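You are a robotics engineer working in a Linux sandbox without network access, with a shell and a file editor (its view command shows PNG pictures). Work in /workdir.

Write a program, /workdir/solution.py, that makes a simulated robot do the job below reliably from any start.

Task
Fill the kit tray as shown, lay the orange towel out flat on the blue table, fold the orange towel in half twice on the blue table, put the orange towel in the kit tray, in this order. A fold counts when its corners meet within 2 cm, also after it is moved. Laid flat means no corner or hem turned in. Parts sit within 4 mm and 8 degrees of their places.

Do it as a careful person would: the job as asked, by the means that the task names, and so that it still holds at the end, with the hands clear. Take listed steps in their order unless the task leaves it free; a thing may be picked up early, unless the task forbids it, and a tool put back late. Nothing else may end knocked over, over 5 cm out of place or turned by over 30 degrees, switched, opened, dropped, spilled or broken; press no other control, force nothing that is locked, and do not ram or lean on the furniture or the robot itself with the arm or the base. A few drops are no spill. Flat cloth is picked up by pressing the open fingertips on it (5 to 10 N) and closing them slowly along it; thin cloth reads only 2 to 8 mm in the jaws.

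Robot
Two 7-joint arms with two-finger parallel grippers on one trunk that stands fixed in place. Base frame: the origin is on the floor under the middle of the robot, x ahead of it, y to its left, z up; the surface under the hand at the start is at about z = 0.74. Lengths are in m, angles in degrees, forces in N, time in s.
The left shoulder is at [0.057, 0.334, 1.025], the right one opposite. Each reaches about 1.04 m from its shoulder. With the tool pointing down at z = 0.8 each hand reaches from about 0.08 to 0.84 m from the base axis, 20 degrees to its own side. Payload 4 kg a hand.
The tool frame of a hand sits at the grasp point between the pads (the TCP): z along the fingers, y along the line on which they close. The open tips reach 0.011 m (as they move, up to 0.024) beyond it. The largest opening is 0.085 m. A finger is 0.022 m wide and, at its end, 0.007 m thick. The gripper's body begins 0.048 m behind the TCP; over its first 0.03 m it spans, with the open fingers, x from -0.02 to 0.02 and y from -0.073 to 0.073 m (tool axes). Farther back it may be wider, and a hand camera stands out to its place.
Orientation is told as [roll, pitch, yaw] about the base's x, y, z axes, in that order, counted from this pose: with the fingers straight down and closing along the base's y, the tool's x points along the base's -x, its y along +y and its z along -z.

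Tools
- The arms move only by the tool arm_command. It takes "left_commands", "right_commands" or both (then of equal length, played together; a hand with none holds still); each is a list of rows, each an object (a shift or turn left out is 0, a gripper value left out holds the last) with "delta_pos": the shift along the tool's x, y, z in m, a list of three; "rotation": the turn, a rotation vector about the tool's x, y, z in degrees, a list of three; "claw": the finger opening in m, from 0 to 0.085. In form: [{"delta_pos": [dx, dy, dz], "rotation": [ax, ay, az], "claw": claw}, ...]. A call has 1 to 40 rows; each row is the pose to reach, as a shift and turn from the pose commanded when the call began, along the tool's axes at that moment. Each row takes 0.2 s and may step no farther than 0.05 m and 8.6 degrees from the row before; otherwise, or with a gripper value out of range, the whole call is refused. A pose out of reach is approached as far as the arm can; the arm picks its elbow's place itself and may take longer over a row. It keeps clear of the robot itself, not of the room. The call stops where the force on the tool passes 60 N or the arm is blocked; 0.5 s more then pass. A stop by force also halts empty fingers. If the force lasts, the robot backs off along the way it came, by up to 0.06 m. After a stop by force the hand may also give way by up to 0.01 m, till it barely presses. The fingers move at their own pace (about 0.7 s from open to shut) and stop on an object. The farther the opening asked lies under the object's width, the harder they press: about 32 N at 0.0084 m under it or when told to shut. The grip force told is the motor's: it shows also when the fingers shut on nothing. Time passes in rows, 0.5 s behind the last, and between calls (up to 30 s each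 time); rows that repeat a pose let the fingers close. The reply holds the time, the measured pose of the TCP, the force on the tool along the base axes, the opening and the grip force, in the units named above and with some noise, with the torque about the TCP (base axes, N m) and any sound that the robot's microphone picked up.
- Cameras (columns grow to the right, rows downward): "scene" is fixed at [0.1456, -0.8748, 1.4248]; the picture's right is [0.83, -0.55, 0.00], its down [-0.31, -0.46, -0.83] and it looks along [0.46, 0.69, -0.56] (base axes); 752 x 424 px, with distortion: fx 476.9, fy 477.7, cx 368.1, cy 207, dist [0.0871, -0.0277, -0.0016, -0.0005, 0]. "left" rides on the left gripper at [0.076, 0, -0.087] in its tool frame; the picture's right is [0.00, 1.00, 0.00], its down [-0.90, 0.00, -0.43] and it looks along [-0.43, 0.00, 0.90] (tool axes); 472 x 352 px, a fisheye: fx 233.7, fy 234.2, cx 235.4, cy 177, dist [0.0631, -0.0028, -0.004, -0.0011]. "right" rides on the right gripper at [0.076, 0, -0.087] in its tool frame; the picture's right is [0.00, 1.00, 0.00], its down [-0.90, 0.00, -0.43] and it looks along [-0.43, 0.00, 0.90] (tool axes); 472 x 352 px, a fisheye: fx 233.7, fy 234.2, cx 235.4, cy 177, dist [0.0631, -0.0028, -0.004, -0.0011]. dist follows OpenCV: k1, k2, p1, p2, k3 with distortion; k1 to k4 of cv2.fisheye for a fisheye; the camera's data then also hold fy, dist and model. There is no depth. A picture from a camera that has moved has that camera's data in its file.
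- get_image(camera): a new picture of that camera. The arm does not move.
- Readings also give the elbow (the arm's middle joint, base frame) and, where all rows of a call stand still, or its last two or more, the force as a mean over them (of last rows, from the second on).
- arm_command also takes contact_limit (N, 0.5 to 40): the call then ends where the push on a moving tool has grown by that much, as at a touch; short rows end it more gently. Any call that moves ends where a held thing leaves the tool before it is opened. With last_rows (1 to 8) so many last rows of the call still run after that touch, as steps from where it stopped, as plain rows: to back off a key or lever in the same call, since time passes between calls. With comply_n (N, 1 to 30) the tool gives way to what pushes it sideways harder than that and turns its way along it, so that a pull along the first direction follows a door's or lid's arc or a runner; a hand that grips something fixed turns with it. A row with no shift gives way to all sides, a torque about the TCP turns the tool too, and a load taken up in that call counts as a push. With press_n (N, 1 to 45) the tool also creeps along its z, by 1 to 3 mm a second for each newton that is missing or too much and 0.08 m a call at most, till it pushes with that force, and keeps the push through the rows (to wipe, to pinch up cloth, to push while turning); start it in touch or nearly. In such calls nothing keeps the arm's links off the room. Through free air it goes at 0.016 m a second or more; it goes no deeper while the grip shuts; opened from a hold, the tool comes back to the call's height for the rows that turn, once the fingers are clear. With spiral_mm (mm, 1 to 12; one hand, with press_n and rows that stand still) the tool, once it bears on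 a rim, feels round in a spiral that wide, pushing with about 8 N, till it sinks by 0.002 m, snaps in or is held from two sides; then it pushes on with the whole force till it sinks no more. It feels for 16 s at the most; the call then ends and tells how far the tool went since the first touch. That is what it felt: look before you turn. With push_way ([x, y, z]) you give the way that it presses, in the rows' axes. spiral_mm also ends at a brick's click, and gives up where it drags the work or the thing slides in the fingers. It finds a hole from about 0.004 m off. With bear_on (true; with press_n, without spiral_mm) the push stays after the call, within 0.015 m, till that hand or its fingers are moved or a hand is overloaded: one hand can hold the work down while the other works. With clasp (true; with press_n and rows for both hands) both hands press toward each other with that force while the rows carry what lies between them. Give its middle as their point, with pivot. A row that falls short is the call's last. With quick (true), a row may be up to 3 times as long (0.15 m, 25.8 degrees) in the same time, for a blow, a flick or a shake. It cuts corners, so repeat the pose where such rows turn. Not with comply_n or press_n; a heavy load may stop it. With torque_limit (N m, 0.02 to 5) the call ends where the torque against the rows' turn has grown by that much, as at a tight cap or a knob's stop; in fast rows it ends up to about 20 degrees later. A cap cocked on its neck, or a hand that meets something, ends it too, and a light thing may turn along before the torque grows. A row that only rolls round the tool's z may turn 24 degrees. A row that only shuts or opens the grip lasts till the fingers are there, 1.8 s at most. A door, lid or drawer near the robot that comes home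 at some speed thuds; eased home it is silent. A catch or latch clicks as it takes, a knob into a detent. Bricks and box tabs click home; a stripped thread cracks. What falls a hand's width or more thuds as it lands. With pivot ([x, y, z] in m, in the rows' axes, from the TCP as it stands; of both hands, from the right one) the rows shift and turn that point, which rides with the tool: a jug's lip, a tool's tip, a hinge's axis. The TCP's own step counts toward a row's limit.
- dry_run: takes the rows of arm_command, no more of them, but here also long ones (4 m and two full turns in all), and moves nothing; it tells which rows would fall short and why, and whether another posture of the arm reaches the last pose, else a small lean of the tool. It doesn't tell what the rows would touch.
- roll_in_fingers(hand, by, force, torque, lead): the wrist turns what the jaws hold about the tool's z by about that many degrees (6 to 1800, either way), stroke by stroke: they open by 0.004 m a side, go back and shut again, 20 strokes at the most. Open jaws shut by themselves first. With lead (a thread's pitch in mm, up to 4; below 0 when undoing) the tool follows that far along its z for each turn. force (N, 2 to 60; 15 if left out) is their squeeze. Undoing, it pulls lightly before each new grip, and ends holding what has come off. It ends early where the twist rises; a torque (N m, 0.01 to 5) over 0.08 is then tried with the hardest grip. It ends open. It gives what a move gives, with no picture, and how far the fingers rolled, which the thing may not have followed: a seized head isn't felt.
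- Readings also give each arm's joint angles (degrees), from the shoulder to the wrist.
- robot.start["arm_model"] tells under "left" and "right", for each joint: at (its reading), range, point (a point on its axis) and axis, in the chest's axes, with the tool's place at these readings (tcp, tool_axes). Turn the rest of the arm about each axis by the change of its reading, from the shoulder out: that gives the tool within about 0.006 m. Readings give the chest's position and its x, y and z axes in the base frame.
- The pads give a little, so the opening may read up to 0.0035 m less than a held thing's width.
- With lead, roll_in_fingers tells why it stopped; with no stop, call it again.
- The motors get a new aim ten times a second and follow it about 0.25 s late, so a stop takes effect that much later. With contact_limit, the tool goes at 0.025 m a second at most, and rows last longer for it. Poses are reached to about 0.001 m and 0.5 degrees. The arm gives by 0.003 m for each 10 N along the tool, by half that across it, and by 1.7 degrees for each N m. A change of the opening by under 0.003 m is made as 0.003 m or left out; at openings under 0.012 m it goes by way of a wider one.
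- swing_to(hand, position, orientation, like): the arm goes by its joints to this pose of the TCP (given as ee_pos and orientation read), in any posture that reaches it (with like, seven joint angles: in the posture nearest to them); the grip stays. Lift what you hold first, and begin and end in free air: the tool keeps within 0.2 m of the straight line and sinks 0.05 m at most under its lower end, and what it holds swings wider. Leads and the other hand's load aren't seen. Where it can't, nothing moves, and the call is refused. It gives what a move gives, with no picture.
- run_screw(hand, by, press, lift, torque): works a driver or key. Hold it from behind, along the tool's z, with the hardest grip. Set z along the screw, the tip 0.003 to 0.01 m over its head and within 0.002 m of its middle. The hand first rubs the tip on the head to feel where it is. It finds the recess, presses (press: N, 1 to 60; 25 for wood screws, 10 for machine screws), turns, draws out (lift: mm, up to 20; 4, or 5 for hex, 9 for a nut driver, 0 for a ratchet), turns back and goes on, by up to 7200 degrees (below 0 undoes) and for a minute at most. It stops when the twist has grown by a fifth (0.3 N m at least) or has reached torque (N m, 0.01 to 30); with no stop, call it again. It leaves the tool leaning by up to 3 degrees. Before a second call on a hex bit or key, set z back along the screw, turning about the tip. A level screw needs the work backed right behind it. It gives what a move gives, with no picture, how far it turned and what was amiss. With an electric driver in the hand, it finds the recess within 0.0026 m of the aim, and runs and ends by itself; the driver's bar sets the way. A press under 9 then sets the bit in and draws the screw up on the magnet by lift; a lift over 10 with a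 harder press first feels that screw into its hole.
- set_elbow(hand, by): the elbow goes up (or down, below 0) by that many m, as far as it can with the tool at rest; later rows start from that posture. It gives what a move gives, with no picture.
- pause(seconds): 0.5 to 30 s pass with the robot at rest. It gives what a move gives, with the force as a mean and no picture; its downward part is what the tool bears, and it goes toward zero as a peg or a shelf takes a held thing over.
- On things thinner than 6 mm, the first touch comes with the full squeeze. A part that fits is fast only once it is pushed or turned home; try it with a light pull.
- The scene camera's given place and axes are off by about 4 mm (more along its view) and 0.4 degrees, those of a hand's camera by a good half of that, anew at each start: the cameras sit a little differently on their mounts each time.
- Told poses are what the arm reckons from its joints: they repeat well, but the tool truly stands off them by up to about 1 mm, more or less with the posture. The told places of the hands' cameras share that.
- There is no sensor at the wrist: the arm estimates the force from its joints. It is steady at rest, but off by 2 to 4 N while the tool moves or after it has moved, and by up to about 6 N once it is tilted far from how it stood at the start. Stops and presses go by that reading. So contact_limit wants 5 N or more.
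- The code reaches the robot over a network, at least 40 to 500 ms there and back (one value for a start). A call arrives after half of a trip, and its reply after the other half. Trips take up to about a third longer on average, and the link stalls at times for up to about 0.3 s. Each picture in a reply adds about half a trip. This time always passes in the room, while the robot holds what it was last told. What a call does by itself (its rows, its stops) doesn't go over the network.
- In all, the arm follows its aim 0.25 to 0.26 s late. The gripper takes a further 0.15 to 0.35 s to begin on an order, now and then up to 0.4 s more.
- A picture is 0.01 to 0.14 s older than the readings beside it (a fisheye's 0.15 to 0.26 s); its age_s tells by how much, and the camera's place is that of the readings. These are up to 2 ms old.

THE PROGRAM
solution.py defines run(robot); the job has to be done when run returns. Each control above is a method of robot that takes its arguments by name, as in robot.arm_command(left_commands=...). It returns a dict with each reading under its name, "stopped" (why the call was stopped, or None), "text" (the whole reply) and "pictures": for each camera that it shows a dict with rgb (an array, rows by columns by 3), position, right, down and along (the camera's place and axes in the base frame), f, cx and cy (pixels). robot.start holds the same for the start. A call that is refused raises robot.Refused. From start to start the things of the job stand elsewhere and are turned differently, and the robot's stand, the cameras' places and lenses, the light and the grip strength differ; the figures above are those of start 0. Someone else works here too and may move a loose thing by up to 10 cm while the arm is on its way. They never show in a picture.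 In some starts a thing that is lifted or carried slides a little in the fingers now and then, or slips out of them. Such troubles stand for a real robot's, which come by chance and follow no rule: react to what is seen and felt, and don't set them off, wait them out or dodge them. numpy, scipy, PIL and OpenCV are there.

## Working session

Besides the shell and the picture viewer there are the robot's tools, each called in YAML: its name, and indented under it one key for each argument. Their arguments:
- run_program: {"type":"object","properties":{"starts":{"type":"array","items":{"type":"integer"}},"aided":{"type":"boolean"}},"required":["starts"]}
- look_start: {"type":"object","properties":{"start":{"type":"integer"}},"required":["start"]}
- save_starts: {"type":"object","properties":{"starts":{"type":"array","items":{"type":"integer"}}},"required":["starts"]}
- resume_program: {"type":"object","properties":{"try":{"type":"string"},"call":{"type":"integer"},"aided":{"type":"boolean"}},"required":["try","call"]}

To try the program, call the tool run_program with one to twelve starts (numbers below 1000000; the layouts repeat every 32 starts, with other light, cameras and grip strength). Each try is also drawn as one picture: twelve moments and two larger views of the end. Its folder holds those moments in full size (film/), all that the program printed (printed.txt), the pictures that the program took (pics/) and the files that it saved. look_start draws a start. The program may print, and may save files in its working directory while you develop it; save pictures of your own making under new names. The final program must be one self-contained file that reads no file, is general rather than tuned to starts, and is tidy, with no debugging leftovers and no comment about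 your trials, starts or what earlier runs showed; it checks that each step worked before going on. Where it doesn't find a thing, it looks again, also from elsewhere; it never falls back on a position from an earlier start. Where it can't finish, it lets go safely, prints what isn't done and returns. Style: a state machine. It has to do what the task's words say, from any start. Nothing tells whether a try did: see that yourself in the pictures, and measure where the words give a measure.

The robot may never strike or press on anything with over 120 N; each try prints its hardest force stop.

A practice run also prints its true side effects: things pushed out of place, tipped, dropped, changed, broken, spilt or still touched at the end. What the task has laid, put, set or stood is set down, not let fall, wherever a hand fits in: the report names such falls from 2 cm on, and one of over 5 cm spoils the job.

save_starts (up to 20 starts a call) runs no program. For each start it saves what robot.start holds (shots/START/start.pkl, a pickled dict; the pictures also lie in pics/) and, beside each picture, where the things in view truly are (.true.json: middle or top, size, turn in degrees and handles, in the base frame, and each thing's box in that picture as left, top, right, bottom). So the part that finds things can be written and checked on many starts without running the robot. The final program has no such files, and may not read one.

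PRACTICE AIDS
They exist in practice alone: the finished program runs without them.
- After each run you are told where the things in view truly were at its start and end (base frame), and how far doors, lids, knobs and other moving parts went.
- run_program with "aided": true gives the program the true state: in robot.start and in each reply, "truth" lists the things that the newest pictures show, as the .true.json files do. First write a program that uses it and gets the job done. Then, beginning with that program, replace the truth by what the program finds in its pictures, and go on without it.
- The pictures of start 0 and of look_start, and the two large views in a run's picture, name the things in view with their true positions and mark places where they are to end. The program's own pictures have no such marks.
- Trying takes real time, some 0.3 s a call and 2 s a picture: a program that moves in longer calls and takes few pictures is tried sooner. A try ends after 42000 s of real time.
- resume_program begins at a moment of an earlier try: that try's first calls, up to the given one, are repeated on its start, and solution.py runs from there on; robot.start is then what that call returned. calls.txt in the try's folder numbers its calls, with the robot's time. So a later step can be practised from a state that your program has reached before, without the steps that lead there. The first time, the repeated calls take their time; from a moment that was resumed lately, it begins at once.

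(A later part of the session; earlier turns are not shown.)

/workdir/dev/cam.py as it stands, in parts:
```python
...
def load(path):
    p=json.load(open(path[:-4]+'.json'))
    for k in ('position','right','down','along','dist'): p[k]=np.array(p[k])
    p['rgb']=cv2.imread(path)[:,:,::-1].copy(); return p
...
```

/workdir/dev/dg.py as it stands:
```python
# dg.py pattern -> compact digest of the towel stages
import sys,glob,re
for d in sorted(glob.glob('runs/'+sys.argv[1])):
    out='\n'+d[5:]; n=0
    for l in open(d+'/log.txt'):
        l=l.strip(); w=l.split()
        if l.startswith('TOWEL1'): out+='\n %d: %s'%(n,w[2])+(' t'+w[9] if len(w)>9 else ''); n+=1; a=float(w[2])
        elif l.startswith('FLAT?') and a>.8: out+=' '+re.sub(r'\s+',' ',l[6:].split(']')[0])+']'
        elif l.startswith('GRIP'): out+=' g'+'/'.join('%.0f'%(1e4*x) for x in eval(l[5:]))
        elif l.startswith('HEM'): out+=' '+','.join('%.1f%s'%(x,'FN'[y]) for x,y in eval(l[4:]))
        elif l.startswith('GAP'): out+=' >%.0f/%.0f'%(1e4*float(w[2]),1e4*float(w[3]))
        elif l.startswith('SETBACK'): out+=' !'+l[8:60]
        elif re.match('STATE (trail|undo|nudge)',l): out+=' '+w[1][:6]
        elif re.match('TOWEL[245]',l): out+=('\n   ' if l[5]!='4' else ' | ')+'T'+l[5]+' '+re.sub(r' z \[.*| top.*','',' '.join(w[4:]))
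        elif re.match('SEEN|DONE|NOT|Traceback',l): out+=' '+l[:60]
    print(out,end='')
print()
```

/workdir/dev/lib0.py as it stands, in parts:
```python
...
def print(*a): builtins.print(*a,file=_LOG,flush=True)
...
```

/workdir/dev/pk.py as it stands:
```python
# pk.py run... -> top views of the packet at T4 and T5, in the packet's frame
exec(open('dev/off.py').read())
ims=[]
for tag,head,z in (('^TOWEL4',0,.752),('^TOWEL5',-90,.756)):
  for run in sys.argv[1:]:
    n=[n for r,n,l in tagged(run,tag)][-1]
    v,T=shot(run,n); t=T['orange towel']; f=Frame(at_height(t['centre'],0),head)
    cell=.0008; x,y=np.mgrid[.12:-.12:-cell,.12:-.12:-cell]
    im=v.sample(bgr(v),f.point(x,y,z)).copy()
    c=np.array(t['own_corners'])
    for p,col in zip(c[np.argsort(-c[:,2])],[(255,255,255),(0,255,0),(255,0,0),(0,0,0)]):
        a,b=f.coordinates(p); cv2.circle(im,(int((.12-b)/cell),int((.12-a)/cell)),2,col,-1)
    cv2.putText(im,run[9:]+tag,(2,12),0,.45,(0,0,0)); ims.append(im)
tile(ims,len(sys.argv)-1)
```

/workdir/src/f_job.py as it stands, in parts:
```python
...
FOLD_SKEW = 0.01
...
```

run_program:
  starts: [105,106,107,108,109,110,111,112,113,114,115,116]
  aided: true

```text
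start 105: the program ran to its end; ended at 884 s after 399 calls; force stops 1, the hardest at 60 N; side effects: none; picture: runs/054_start105/film.png
truly, at the start (base frame, m): gloss bottle middle [0.555, 0.437, 0.798], turned -23.0 degrees; rain repellent bottle middle [0.452, 0.219, 0.783], turned -95.0 degrees; scent vial middle [0.448, 0.323, 0.773], turned 136.0 degrees; wax pot middle [0.416, 0.028, 0.764], turned 95.0 degrees; applicator block middle [0.647, 0.226, 0.766], turned -175.0 degrees; orange towel middle [0.628, 0.051, 0.76], its own corners [[0.67, 0.138, 0.744], [0.726, 0.0, 0.744], [0.638, -0.09, 0.758], [0.52, 0.183, 0.743]], 35% lying open; blue table top [0.744, -0.11, 0.74], turned -90.0 degrees; kit tray top [0.545, -0.445, 0.744], turned -90.0 degrees; kit tray middle [0.58, -0.445, 0.756], turned -90.0 degrees
truly, at the end (base frame, m): gloss bottle middle [0.713, -0.348, 0.806], turned -120.0 degrees; rain repellent bottle middle [0.711, -0.398, 0.791], turned 113.0 degrees; scent vial middle [0.711, -0.438, 0.781], turned 166.0 degrees; wax pot middle [0.709, -0.491, 0.772], turned -22.0 degrees; applicator block middle [0.708, -0.546, 0.774], turned -91.0 degrees; orange towel middle [0.557, -0.442, 0.756], its own corners [[0.624, -0.521, 0.766], [0.637, -0.516, 0.747], [0.633, -0.529, 0.749], [0.635, -0.529, 0.754]], 26% lying open; blue table top [0.744, -0.11, 0.74], turned -90.0 degrees; kit tray top [0.553, -0.442, 0.744], turned -91.0 degrees; kit tray middle [0.588, -0.443, 0.756], turned -91.0 degrees; folded t-shirt middle [0.615, 0.878, 0.769], turned -89.0 degrees; folded t-shirt middle [0.611, 0.868, 0.749], turned -91.0 degrees; leaflet middle [0.944, -0.474, 0.873], turned -106.0 degrees

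start 106: the program ran to its end; ended at 755 s after 342 calls; force stops 0; side effects: none; picture: runs/054_start106/film.png
truly, at the start (base frame, m): gloss bottle middle [0.575, 0.289, 0.798], turned 34.0 degrees; rain repellent bottle middle [0.742, 0.259, 0.783], turned -32.0 degrees; scent vial middle [0.631, 0.483, 0.773], turned -137.0 degrees; wax pot middle [0.436, 0.161, 0.764], turned -6.0 degrees; applicator block middle [0.596, 0.36, 0.766], turned -67.0 degrees; orange towel middle [0.673, 0.144, 0.76], its own corners [[0.721, 0.217, 0.744], [0.757, 0.077, 0.747], [0.675, 0.015, 0.743], [0.569, 0.265, 0.743]], 34% lying open; blue table top [0.744, -0.06, 0.74], turned -90.0 degrees; kit tray top [0.545, -0.395, 0.744], turned -90.0 degrees
truly, at the end (base frame, m): gloss bottle middle [0.702, -0.298, 0.806], turned -11.0 degrees; rain repellent bottle middle [0.702, -0.347, 0.791], turned 169.0 degrees; scent vial middle [0.702, -0.386, 0.781], turned 52.0 degrees; wax pot middle [0.703, -0.439, 0.772], turned -125.0 degrees; applicator block middle [0.702, -0.495, 0.774], turned 90.0 degrees; orange towel middle [0.552, -0.394, 0.755], its own corners [[0.481, -0.47, 0.765], [0.48, -0.472, 0.747], [0.466, -0.474, 0.748], [0.464, -0.47, 0.755]], 27% lying open; blue table top [0.744, -0.06, 0.74], turned -90.0 degrees; kit tray top [0.545, -0.395, 0.744], turned -90.0 degrees; kit tray middle [0.58, -0.395, 0.756], turned -90.0 degrees; folded t-shirt middle [0.615, 0.928, 0.769], turned -89.0 degrees; folded t-shirt middle [0.611, 0.918, 0.749], turned -91.0 degrees; leaflet middle [0.928, -0.426, 0.873], turned -73.0 degrees

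start 107: the program ran to its end; ended at 1067 s after 498 calls; force stops 0; side effects: none; picture: runs/054_start107/film.png
truly, at the start (base frame, m): gloss bottle middle [0.476, 0.16, 0.798], turned -176.0 degrees; rain repellent bottle middle [0.718, 0.434, 0.783], turned -135.0 degrees; scent vial middle [0.625, 0.462, 0.773], turned -76.0 degrees; wax pot middle [0.52, 0.34, 0.764], turned -53.0 degrees; applicator block middle [0.517, 0.249, 0.766], turned -134.0 degrees; orange towel middle [0.679, 0.124, 0.76], its own corners [[0.727, 0.196, 0.744], [0.765, 0.055, 0.744], [0.653, -0.015, 0.752], [0.59, 0.248, 0.743]], 36% lying open; blue table top [0.794, -0.06, 0.74], turned -90.0 degrees; kit tray top [0.595, -0.395, 0.744], turned -90.0 degrees; kit tray middle [0.63, -0.395, 0.756], turned -90.0 degrees
truly, at the end (base frame, m): gloss bottle middle [0.77, -0.308, 0.806], turned 149.0 degrees; rain repellent bottle middle [0.779, -0.355, 0.791], turned 16.0 degrees; scent vial middle [0.786, -0.396, 0.781], turned -80.0 degrees; wax pot middle [0.796, -0.446, 0.772], turned -57.0 degrees; applicator block middle [0.806, -0.501, 0.774], turned -79.0 degrees; orange towel middle [0.647, -0.414, 0.756], its own corners [[0.699, -0.505, 0.768], [0.72, -0.492, 0.747], [0.716, -0.504, 0.747], [0.709, -0.512, 0.748]], 26% lying open; blue table top [0.794, -0.06, 0.74], turned -90.0 degrees; kit tray top [0.633, -0.432, 0.744], turned -79.0 degrees; kit tray middle [0.667, -0.426, 0.756], turned -79.0 degrees; leaflet middle [0.988, -0.357, 0.873], turned -90.0 degrees; folded t-shirt middle [0.665, 0.928, 0.769], turned -89.0 degrees; folded t-shirt middle [0.661, 0.918, 0.749], turned -91.0 degrees

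start 108: the program ran to its end; ended at 744 s after 338 calls; force stops 0; side effects: none; picture: runs/054_start108/film.png
truly, at the start (base frame, m): gloss bottle middle [0.583, 0.283, 0.798], turned 81.0 degrees; rain repellent bottle middle [0.732, 0.223, 0.783], turned 79.0 degrees; scent vial middle [0.554, 0.095, 0.773], turned -8.0 degrees; wax pot middle [0.506, 0.17, 0.764], turned 90.0 degrees; applicator block middle [0.761, 0.288, 0.766], turned 90.0 degrees; orange towel middle [0.767, 0.047, 0.76], its own corners [[0.814, 0.124, 0.744], [0.853, -0.023, 0.745], [0.767, -0.088, 0.758], [0.677, 0.193, 0.743]], 35% lying open; blue table top [0.844, -0.11, 0.74], turned -90.0 degrees; kit tray top [0.645, -0.445, 0.744], turned -90.0 degrees; kit tray middle [0.68, -0.445, 0.756], turned -90.0 degrees
truly, at the end (base frame, m): gloss bottle middle [0.802, -0.348, 0.806], turned 36.0 degrees; rain repellent bottle middle [0.803, -0.395, 0.791], turned 119.0 degrees; scent vial middle [0.803, -0.436, 0.781], turned -8.0 degrees; wax pot middle [0.803, -0.488, 0.772], turned -15.0 degrees; applicator block middle [0.803, -0.544, 0.774], turned 90.0 degrees; orange towel middle [0.656, -0.438, 0.756], its own corners [[0.715, -0.529, 0.765], [0.723, -0.52, 0.747], [0.716, -0.533, 0.747], [0.719, -0.54, 0.752]], 27% lying open; blue table top [0.844, -0.11, 0.74], turned -90.0 degrees; kit tray top [0.645, -0.445, 0.744], turned -90.0 degrees; kit tray middle [0.68, -0.445, 0.756], turned -90.0 degrees; folded t-shirt middle [0.715, 0.878, 0.769], turned -89.0 degrees; folded t-shirt middle [0.711, 0.868, 0.749], turned -91.0 degrees

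start 109: the program ran to its end; ended at 844 s after 344 calls; force stops 0; side effects: none; picture: runs/054_start109/film.png
truly, at the start (base frame, m): gloss bottle middle [0.512, 0.421, 0.798], turned -148.0 degrees; rain repellent bottle middle [0.579, 0.376, 0.783], turned -33.0 degrees; scent vial middle [0.576, 0.486, 0.773], turned -163.0 degrees; wax pot middle [0.519, 0.203, 0.764], turned 9.0 degrees; applicator block middle [0.66, 0.535, 0.766], turned 7.0 degrees; orange towel middle [0.747, 0.222, 0.761], its own corners [[0.809, 0.298, 0.745], [0.834, 0.156, 0.743], [0.751, 0.086, 0.758], [0.658, 0.362, 0.743]], 35% lying open; blue table top [0.844, -0.01, 0.74], turned -90.0 degrees; kit tray top [0.645, -0.345, 0.744], turned -90.0 degrees
truly, at the end (base frame, m): gloss bottle middle [0.811, -0.247, 0.806], turned 151.0 degrees; rain repellent bottle middle [0.809, -0.294, 0.791], turned -38.0 degrees; scent vial middle [0.807, -0.335, 0.781], turned 178.0 degrees; wax pot middle [0.804, -0.388, 0.772], turned 6.0 degrees; applicator block middle [0.802, -0.443, 0.774], turned -93.0 degrees; orange towel middle [0.653, -0.331, 0.757], its own corners [[0.714, -0.415, 0.765], [0.726, -0.413, 0.747], [0.724, -0.423, 0.75], [0.713, -0.426, 0.756]], 26% lying open; blue table top [0.844, -0.01, 0.74], turned -90.0 degrees; kit tray top [0.649, -0.336, 0.744], turned -93.0 degrees; kit tray middle [0.684, -0.338, 0.756], turned -93.0 degrees; leaflet middle [1.009, -0.366, 0.873], turned -79.0 degrees

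start 110: the program ran to its end; ended at 731 s after 322 calls; force stops 0; side effects: none; picture: runs/054_start110/film.png
truly, at the start (base frame, m): gloss bottle middle [0.485, -0.045, 0.798], turned -96.0 degrees; rain repellent bottle middle [0.72, 0.401, 0.783], turned 45.0 degrees; scent vial middle [0.511, 0.31, 0.773], turned 19.0 degrees; wax pot middle [0.674, 0.282, 0.764], turned 23.0 degrees; applicator block middle [0.603, 0.214, 0.766], turned -167.0 degrees; orange towel middle [0.634, 0.036, 0.76], its own corners [[0.698, 0.1, 0.745], [0.712, -0.045, 0.744], [0.601, -0.1, 0.757], [0.564, 0.162, 0.743]], 35% lying open; blue table top [0.744, -0.11, 0.74], turned -90.0 degrees; kit tray top [0.545, -0.445, 0.744], turned -90.0 degrees
truly, at the end (base frame, m): gloss bottle middle [0.703, -0.35, 0.806], turned -127.0 degrees; rain repellent bottle middle [0.703, -0.399, 0.791], turned -117.0 degrees; scent vial middle [0.703, -0.439, 0.781], turned 34.0 degrees; wax pot middle [0.702, -0.491, 0.772], turned -113.0 degrees; applicator block middle [0.701, -0.547, 0.774], turned 90.0 degrees; orange towel middle [0.553, -0.445, 0.755], its own corners [[0.491, -0.527, 0.765], [0.492, -0.539, 0.747], [0.48, -0.537, 0.749], [0.472, -0.526, 0.755]], 27% lying open; blue table top [0.744, -0.11, 0.74], turned -90.0 degrees; kit tray top [0.545, -0.446, 0.744], turned -90.0 degrees; kit tray middle [0.58, -0.447, 0.756], turned -90.0 degrees; folded t-shirt middle [0.615, 0.878, 0.769], turned -89.0 degrees; folded t-shirt middle [0.611, 0.868, 0.749], turned -91.0 degrees; leaflet middle [0.898, -0.407, 0.873], turned -85.0 degrees

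start 111: the program ran to its end; ended at 725 s after 340 calls; force stops 0; side effects: none; picture: runs/054_start111/film.png
truly, at the start (base frame, m): gloss bottle middle [0.513, 0.045, 0.798], turned 87.0 degrees; rain repellent bottle middle [0.501, 0.458, 0.783], turned -32.0 degrees; scent vial middle [0.589, 0.422, 0.773], turned -170.0 degrees; wax pot middle [0.491, 0.214, 0.764], turned 89.0 degrees; applicator block middle [0.698, 0.484, 0.766], turned -35.0 degrees; orange towel middle [0.671, 0.072, 0.76], its own corners [[0.719, 0.143, 0.744], [0.756, 0.001, 0.744], [0.656, -0.064, 0.743], [0.579, 0.229, 0.743]], 36% lying open; blue table top [0.794, -0.06, 0.74], turned -90.0 degrees; kit tray top [0.595, -0.395, 0.744], turned -90.0 degrees; kit tray middle [0.63, -0.395, 0.756], turned -90.0 degrees
truly, at the end (base frame, m): gloss bottle middle [0.754, -0.306, 0.806], turned 40.0 degrees; rain repellent bottle middle [0.753, -0.354, 0.791], turned -56.0 degrees; scent vial middle [0.751, -0.396, 0.781], turned -178.0 degrees; wax pot middle [0.751, -0.447, 0.772], turned -16.0 degrees; applicator block middle [0.751, -0.504, 0.774], turned 89.0 degrees; orange towel middle [0.604, -0.387, 0.758], its own corners [[0.655, -0.486, 0.762], [0.653, -0.479, 0.747], [0.649, -0.489, 0.749], [0.65, -0.494, 0.754]], 26% lying open; blue table top [0.794, -0.06, 0.74], turned -90.0 degrees; kit tray top [0.594, -0.401, 0.744], turned -91.0 degrees; kit tray middle [0.629, -0.401, 0.756], turned -91.0 degrees; leaflet middle [0.933, -0.473, 0.873], turned -94.0 degrees; folded t-shirt middle [0.665, 0.928, 0.769], turned -89.0 degrees

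start 112: the program ran to its end; ended at 819 s after 378 calls; force stops 0; side effects: none; picture: runs/054_start112/film.png
truly, at the start (base frame, m): gloss bottle middle [0.517, 0.497, 0.798], turned -119.0 degrees; rain repellent bottle middle [0.601, 0.395, 0.783], turned -161.0 degrees; scent vial middle [0.721, 0.452, 0.773], turned -92.0 degrees; wax pot middle [0.7, 0.385, 0.764], turned -12.0 degrees; applicator block middle [0.495, 0.307, 0.766], turned 150.0 degrees; orange towel middle [0.719, 0.194, 0.76], its own corners [[0.757, 0.282, 0.744], [0.819, 0.148, 0.746], [0.757, 0.075, 0.743], [0.593, 0.315, 0.743]], 35% lying open; blue table top [0.794, -0.01, 0.74], turned -90.0 degrees; kit tray top [0.595, -0.345, 0.744], turned -90.0 degrees; kit tray middle [0.63, -0.345, 0.756], turned -90.0 degrees
truly, at the end (base frame, m): gloss bottle middle [0.752, -0.246, 0.806], turned -180.0 degrees; rain repellent bottle middle [0.751, -0.294, 0.791], turned -139.0 degrees; scent vial middle [0.752, -0.335, 0.781], turned -115.0 degrees; wax pot middle [0.752, -0.388, 0.772], turned -164.0 degrees; applicator block middle [0.752, -0.443, 0.774], turned 90.0 degrees; orange towel middle [0.608, -0.339, 0.755], its own corners [[0.674, -0.43, 0.76], [0.678, -0.414, 0.747], [0.671, -0.434, 0.747], [0.673, -0.437, 0.752]], 27% lying open; blue table top [0.794, -0.01, 0.74], turned -90.0 degrees; kit tray top [0.595, -0.344, 0.744], turned -90.0 degrees; kit tray middle [0.63, -0.344, 0.756], turned -90.0 degrees; leaflet middle [0.993, -0.308, 0.873], turned -101.0 degrees; folded t-shirt middle [0.665, 0.978, 0.769], turned -89.0 degrees

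start 113: the program ran to its end; ended at 743 s after 329 calls; force stops 0; side effects: none; picture: runs/054_start113/film.png
truly, at the start (base frame, m): gloss bottle middle [0.651, 0.308, 0.798], turned -83.0 degrees; rain repellent bottle middle [0.529, 0.196, 0.783], turned 178.0 degrees; scent vial middle [0.717, 0.123, 0.773], turned -160.0 degrees; wax pot middle [0.503, 0.105, 0.764], turned -97.0 degrees; applicator block middle [0.739, 0.393, 0.766], turned -135.0 degrees; orange towel middle [0.706, -0.001, 0.76], its own corners [[0.722, 0.058, 0.743], [0.811, -0.032, 0.748], [0.75, -0.125, 0.743], [0.57, 0.11, 0.743]], 35% lying open; blue table top [0.794, -0.16, 0.74], turned -90.0 degrees; kit tray top [0.595, -0.495, 0.744], turned -90.0 degrees; kit tray middle [0.63, -0.495, 0.756], turned -90.0 degrees
truly, at the end (base frame, m): gloss bottle middle [0.753, -0.398, 0.806], turned -129.0 degrees; rain repellent bottle middle [0.753, -0.446, 0.791], turned -167.0 degrees; scent vial middle [0.752, -0.488, 0.781], turned -130.0 degrees; wax pot middle [0.752, -0.54, 0.772], turned 155.0 degrees; applicator block middle [0.752, -0.594, 0.774], turned 90.0 degrees; orange towel middle [0.591, -0.493, 0.756], its own corners [[0.673, -0.562, 0.766], [0.675, -0.569, 0.747], [0.673, -0.569, 0.752], [0.673, -0.572, 0.758]], 26% lying open; blue table top [0.794, -0.16, 0.74], turned -90.0 degrees; kit tray top [0.595, -0.495, 0.744], turned -90.0 degrees; kit tray middle [0.63, -0.495, 0.756], turned -90.0 degrees; leaflet middle [0.933, -0.527, 0.873], turned -93.0 degrees; folded t-shirt middle [0.665, 0.828, 0.769], turned -89.0 degrees; folded t-shirt middle [0.661, 0.818, 0.749], turned -91.0 degrees

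start 114: the program ran to its end; ended at 662 s after 310 calls; force stops 0; side effects: none; picture: runs/054_start114/film.png
truly, at the start (base frame, m): gloss bottle middle [0.488, 0.161, 0.798], turned 3.0 degrees; rain repellent bottle middle [0.457, 0.005, 0.783], turned 8.0 degrees; scent vial middle [0.707, 0.235, 0.773], turned 18.0 degrees; wax pot middle [0.713, 0.159, 0.764], turned 24.0 degrees; applicator block middle [0.434, 0.298, 0.766], turned 177.0 degrees; orange towel middle [0.607, -0.036, 0.76], its own corners [[0.657, 0.05, 0.745], [0.707, -0.083, 0.745], [0.635, -0.171, 0.758], [0.482, 0.088, 0.743]], 36% lying open; blue table top [0.744, -0.21, 0.74], turned -90.0 degrees; kit tray top [0.545, -0.545, 0.744], turned -90.0 degrees; kit tray middle [0.58, -0.545, 0.756], turned -90.0 degrees
truly, at the end (base frame, m): gloss bottle middle [0.703, -0.449, 0.806], turned -57.0 degrees; rain repellent bottle middle [0.702, -0.497, 0.791], turned -98.0 degrees; scent vial middle [0.702, -0.539, 0.781], turned -124.0 degrees; wax pot middle [0.702, -0.59, 0.772], turned 39.0 degrees; applicator block middle [0.703, -0.646, 0.774], turned 90.0 degrees; orange towel middle [0.558, -0.54, 0.756], its own corners [[0.478, -0.615, 0.768], [0.481, -0.619, 0.747], [0.472, -0.613, 0.748], [0.474, -0.615, 0.756]], 27% lying open; blue table top [0.744, -0.21, 0.74], turned -90.0 degrees; kit tray top [0.545, -0.545, 0.744], turned -90.0 degrees; kit tray middle [0.58, -0.546, 0.756], turned -90.0 degrees; folded t-shirt middle [0.615, 0.778, 0.769], turned -89.0 degrees; folded t-shirt middle [0.611, 0.768, 0.749], turned -91.0 degrees; leaflet middle [0.926, -0.591, 0.873], turned -73.0 degrees

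start 115: the program ran to its end; ended at 755 s after 339 calls; force stops 0; side effects: none; picture: runs/054_start115/film.png
truly, at the start (base frame, m): gloss bottle middle [0.495, 0.375, 0.798], turned 127.0 degrees; rain repellent bottle middle [0.503, 0.475, 0.783], turned 171.0 degrees; scent vial middle [0.714, 0.417, 0.773], turned -12.0 degrees; wax pot middle [0.62, 0.416, 0.764], turned -41.0 degrees; applicator block middle [0.485, 0.053, 0.766], turned -54.0 degrees; orange towel middle [0.625, 0.18, 0.76], its own corners [[0.665, 0.256, 0.743], [0.72, 0.123, 0.746], [0.622, 0.044, 0.743], [0.524, 0.33, 0.743]], 36% lying open; blue table top [0.744, -0.01, 0.74], turned -90.0 degrees; kit tray top [0.545, -0.345, 0.744], turned -90.0 degrees
truly, at the end (base frame, m): gloss bottle middle [0.701, -0.248, 0.806], turned 81.0 degrees; rain repellent bottle middle [0.702, -0.296, 0.791], turned 177.0 degrees; scent vial middle [0.702, -0.338, 0.781], turned -175.0 degrees; wax pot middle [0.702, -0.389, 0.772], turned 167.0 degrees; applicator block middle [0.702, -0.446, 0.774], turned 90.0 degrees; orange towel middle [0.557, -0.336, 0.756], its own corners [[0.622, -0.422, 0.762], [0.628, -0.413, 0.747], [0.622, -0.429, 0.747], [0.624, -0.435, 0.752]], 27% lying open; blue table top [0.744, -0.01, 0.74], turned -90.0 degrees; kit tray top [0.545, -0.345, 0.744], turned -90.0 degrees; kit tray middle [0.58, -0.345, 0.756], turned -90.0 degrees; folded t-shirt middle [0.615, 0.978, 0.769], turned -89.0 degrees; folded t-shirt middle [0.611, 0.968, 0.749], turned -91.0 degrees

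start 116: the program ran to its end; ended at 971 s after 379 calls; force stops 0; side effects: none; picture: runs/054_start116/film.png
truly, at the start (base frame, m): gloss bottle middle [0.525, 0.296, 0.798], turned 134.0 degrees; rain repellent bottle middle [0.483, 0.167, 0.783], turned -44.0 degrees; scent vial middle [0.743, 0.309, 0.773], turned 57.0 degrees; wax pot middle [0.52, 0.467, 0.764], turned 48.0 degrees; applicator block middle [0.644, 0.341, 0.766], turned 132.0 degrees; orange towel middle [0.712, 0.057, 0.759], its own corners [[0.752, 0.111, 0.743], [0.792, -0.021, 0.744], [0.706, -0.078, 0.754], [0.628, 0.207, 0.743]], 35% lying open; blue table top [0.794, -0.11, 0.74], turned -90.0 degrees; kit tray top [0.595, -0.445, 0.744], turned -90.0 degrees; kit tray middle [0.63, -0.445, 0.756], turned -90.0 degrees
truly, at the end (base frame, m): gloss bottle middle [0.754, -0.343, 0.806], turned 74.0 degrees; rain repellent bottle middle [0.754, -0.391, 0.791], turned -14.0 degrees; scent vial middle [0.754, -0.433, 0.781], turned -100.0 degrees; wax pot middle [0.754, -0.484, 0.772], turned -108.0 degrees; applicator block middle [0.755, -0.54, 0.774], turned -90.0 degrees; orange towel middle [0.611, -0.429, 0.756], its own corners [[0.663, -0.525, 0.762], [0.669, -0.517, 0.747], [0.659, -0.531, 0.747], [0.66, -0.534, 0.752]], 26% lying open; blue table top [0.794, -0.11, 0.74], turned -90.0 degrees; kit tray top [0.597, -0.441, 0.744], turned -90.0 degrees; kit tray middle [0.632, -0.441, 0.756], turned -90.0 degrees; folded t-shirt middle [0.665, 0.878, 0.769], turned -89.0 degrees; folded t-shirt middle [0.661, 0.868, 0.749], turned -91.0 degrees; leaflet middle [1.005, -0.433, 0.873], turned -84.0 degrees
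```

```bash
cd /workdir && python3 dev/dg.py "054_*" | grep -v '^ [0-9]:.*[0-9]$'
```

```text
054_start105 !V1 !the wax pot has moved !a move ended early (stopped in row 11 (right hand):  !a move ended early (stopped in row 10 (right hand): 
   T2 361 178 L (8 -18) R (-1 -7) g88 | T4 178 175 (10 -4) (9 -8) (10 -1) MAX 12 g115
   T5 181 181 (12 -4) (13 -3) (13 7) MAX 14 g121
   T5 184 180 (11 -7) (9 -8) (13 6) MAX 14
054_start106 !V2
   T2 358 177 L (2 -15) R (-1 -4) g122 | T4 180 174 (3 -12) (7 -12) (8 -8) MAX 14 g122
   T5 178 187 (-0 -17) (2 -17) (-5 -5) MAX 17 g133
   T5 183 186 (0 -17) (4 -15) (2 -1) MAX 17
054_start107 !V3 !a move ended early (stopped in row 27 (right hand):  !the applicator block does not go into its pocket !a move ended early (stopped in row 26 (right hand):  !the applicator block has moved !the applicator block has moved
   T2 363 178 L (12 -20) R (-2 -6) g93 | T4 185 178 (11 -12) (18 -6) (20 0) MAX 20 g109
   T5 193 184 (13 -5) (22 3) (19 15) MAX 25 g128
   T5 190 183 (11 -5) (17 4) (19 16) MAX 25
054_start108 !V0 !a move ended early (out of reach)
   T2 360 177 L (5 -18) R (-6 -6) g84 | T4 184 173 (4 -9) (3 -7) (9 -2) MAX 10 g128
   T5 190 180 (7 -6) (6 -4) (6 11) MAX 17 g124
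   T5 191 179 (6 -10) (2 -4) (6 10) MAX 20
054_start109 !V1
   T2 355 176 L (2 -17) R (0 3) g132 | T4 176 181 (-0 -9) (6 -10) (6 -13) MAX 14 g127
   T5 186 186 (0 -10) (13 -3) (9 2) MAX 15 g132
   T5 188 186 (0 -11) (11 -7) (12 3) MAX 18
054_start110 !V2
   T2 358 176 L (-0 -15) R (-2 -1) g120 | T4 179 173 (-1 -13) (2 -9) (4 -8) MAX 13 g132
   T5 183 183 (-3 -19) (10 -12) (11 -0) MAX 23 g137
   T5 186 184 (-3 -19) (9 -12) (12 -0) MAX 24
054_start111 !V3
   T2 362 177 L (-0 -18) R (-4 -2) g80 | T4 179 180 (-2 -10) (-1 -7) (2 -5) MAX 10 g120
   T5 189 185 (-5 -8) (-6 -6) (-7 4) MAX 12 g125
   T5 187 185 (-3 -9) (-5 -5) (-4 6) MAX 15
054_start112 !V0 !the wax pot has moved
   T2 360 176 L (0 -18) R (-5 -1) g81 | T4 182 177 (3 -10) (-1 -8) (4 -8) MAX 10 g116
   T5 189 184 (0 -6) (1 -7) (0 14) MAX 21 g112
   T5 190 184 (0 -7) (-2 -4) (2 16) MAX 24
054_start113 !V1 !the applicator block has moved
   T2 355 175 L (-3 -16) R (0 5) g115 | T4 177 181 (1 -10) (3 -9) (4 -14) MAX 15 g148
   T5 188 183 (1 -11) (2 -6) (1 -7) MAX 11 g133
   T5 188 184 (-0 -10) (-0 -7) (2 -7) MAX 10
054_start114 !V2
   T2 359 178 L (6 -19) R (-5 -2) g101 | T4 177 181 (5 -4) (-0 -7) (5 -4) MAX 7 g140
   T5 190 181 (2 -4) (3 -6) (8 3) MAX 10 g143
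   T5 189 184 (0 -4) (-2 -6) (4 3) MAX 11
054_start115 !V3
   T2 362 176 L (2 -14) R (-4 -4) g86 | T4 182 177 (1 -9) (2 -10) (6 -7) MAX 10 g137
   T5 191 183 (2 -9) (3 -8) (4 10) MAX 19 g129
   T5 192 182 (4 -13) (1 -7) (5 10) MAX 22
054_start116 !V0
   T2 360 178 L (4 -16) R (-4 -4) g81 | T4 181 177 (1 -9) (-0 -9) (4 -5) MAX 9 g121
   T5 188 186 (2 -8) (-0 -6) (1 9) MAX 17 g127
   T5 186 185 (-1 -9) (-2 -7) (4 9) MAX 19
```

```bash
cd /workdir
grep -h -B5 -A1 'SETBACK a move' runs/054_start105/log.txt runs/054_start108/log.txt | cut -c1-260; grep -n -E "TRAY|SETBACK|SEATED" runs/054_start107/log.txt | cut -c1-70 | tr '\n' ';' | cut -c1-300; python3 - <<'E'
import pickle
S=pickle.load(open('runs/054_start107/views.pkl','rb')); last=None
for n,s in S.items():
    t=s['truth']['kit tray_top']; k=(round(t['top'][0],2),round(t['top'][1],2),round(t['yaw']))
    if k!=last: print(n,k); last=k
E
sed -i "s/(('^TOWEL4',0,.752),('^TOWEL5',-90,.756))/(('^TOWEL5',0,.756),)/; s/cell=.0008; x,y=np.mgrid\[.12:-.12:-cell,.12:-.12:-cell\]/cell=.0015; x,y=np.mgrid[.16:-.16:-cell,.16:-.16:-cell]/; s/(.12-b)/(.16-b)/; s/(.12-a)/(.16-a)/; s/tile(ims,len(sys.argv)-1)/tile(ims,min(6,len(ims)))/; s/for run in sys.argv\[1:\]:/for run in [os.path.basename(d) for a in sys.argv[1:] for d in sorted(glob.glob('runs\/'+a))]:/" dev/pk.py; rm -f view/a.png; python3 dev/pk.py "054_start10[589]" "054_start11[236]"
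```

```text
   #218 482.8 r [0.6421, 0.2252, 0.7931] [0.4, 29.9, -174.2] F [-0.1, -0.5, 0.8] w 0.0347 11.8 q [66, 75, 53, 41, -34, 53, -35]  
STATE carry_part
CARRY 58 [0.011 0.011 0.011 0.011 0.011 0.011 0.011 0.011 0.011 0.011 0.011 0.011 0.011 0.049 0.049 0.016 0.016 0.016 0.049 0.049]
   #219 491.5 r [0.605, -0.2727, 0.8385] [0.0, 29.8, 124.6] F [-0.8, -1.3, -1.8] w 0.0347 11.9 q [59, 59, 67, 97, -38, 42, -42]  
   #220 494.1 r [0.6239, -0.4063, 0.8076] [0.0, 30.3, 105.5] F [-0.2, -0.5, -0.7] w 0.0392 2.7 q [42, 66, 68, 91, -41, 47, -49]  ['stops so far: 1, the hardest at 60 N', 'stopped in row 11 (right hand): the force on the tool passed its limit at 60 N (the readi
SETBACK a move ended early (stopped in row 11 (right hand): the force on the tool passed its limit at 60 N (the readings are from after the stop); the commanded pose is now the measured one)
STATE recover
--
   #246 541.9 r [0.6221, -0.2505, 0.7928] [-0.1, -0.1, -171.4] F [-0.5, -0.7, 0.8] w 0.0644 0.0 q [29, 54, 40, 80, -37, 59, 27] {'contact_limit': 12} ['stops so far: 1, the hardest at 60 N']
   #247 544.4 r [0.6223, -0.2502, 0.7942] [0.2, 0.1, -171.4] F [-1.2, -1.2, 2.4] w 0.0344 13.8 q [29, 54, 40, 80, -37, 59, 27]  ['stops so far: 1, the hardest at 60 N']
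STATE carry_part
CARRY 22 [0.011 0.049 0.049 0.016 0.016 0.016 0.049 0.049]
   #248 546.9 r [0.6254, -0.3695, 0.8154] [-0.2, -0.3, 152.8] F [-0.6, -0.7, 0.3] w 0.0317 0.1 q [20, 55, 48, 79, -43, 65, 7]  ['stops so far: 1, the hardest at 60 N', 'stopped in row 10 (right hand): the held thing left the tool; the commanded pose is now the
SETBACK a move ended early (stopped in row 10 (right hand): the held thing left the tool; the commanded pose is now the measured one)
STATE recover
--
DEPTH -0.0
   #97 206.6 r [0.801, -0.4003, 0.8016] [-0.2, 30.4, -120.4] F [-0.9, 2.9, 3.5] w 0.0524 0.1 q [-11, 70, 21, 39, 127, -73, -86]  
   #98 208.2 r [0.8013, -0.4004, 0.9099] [-0.2, 30.3, -120.5] F [-0.4, 1.2, 1.2] w 0.0524 0.1 q [-12, 65, 24, 30, 128, -84, -94]  
STATE choose_move
   #99 212.9 r [0.7158, -0.2945, 0.9106] [-0.2, 34.5, 146.4] F [0.0, 1.5, 0.7] w 0.0852 0.1 q [51, 82, 108, 87, 94, -74, -175]  ['right hand out of reach, approached as far as the arm can: row 15 (row 15: joint 7 at its end (1 is at the shoulder); short by 0.0
SETBACK a move ended early (out of reach)
STATE recover
1:SETBACK V3;21:TRAY share 1.00 [ 0.1 -1.7] -0.2;32:TRAY share 1.00 [ 0.4 -1.7] -0.2;63:TRAY share 0.86 [-0.3 -1.9] -0.5;78:PART gloss close SEATED [ 0.1 -1.4  0.5] lean 0/0 ;89:TRAY share 0.92 [ 0.4 -2.1] -0.2;144:SETBACK a move ended early (stopped in row 27 (right hand): the he;161:TRAY share 0.9
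6 (0.59, -0.4, -90)
101 (0.6, -0.4, -90)
260 (0.63, -0.44, -80)
271 (0.63, -0.43, -80)
399 (0.63, -0.43, -79)
```

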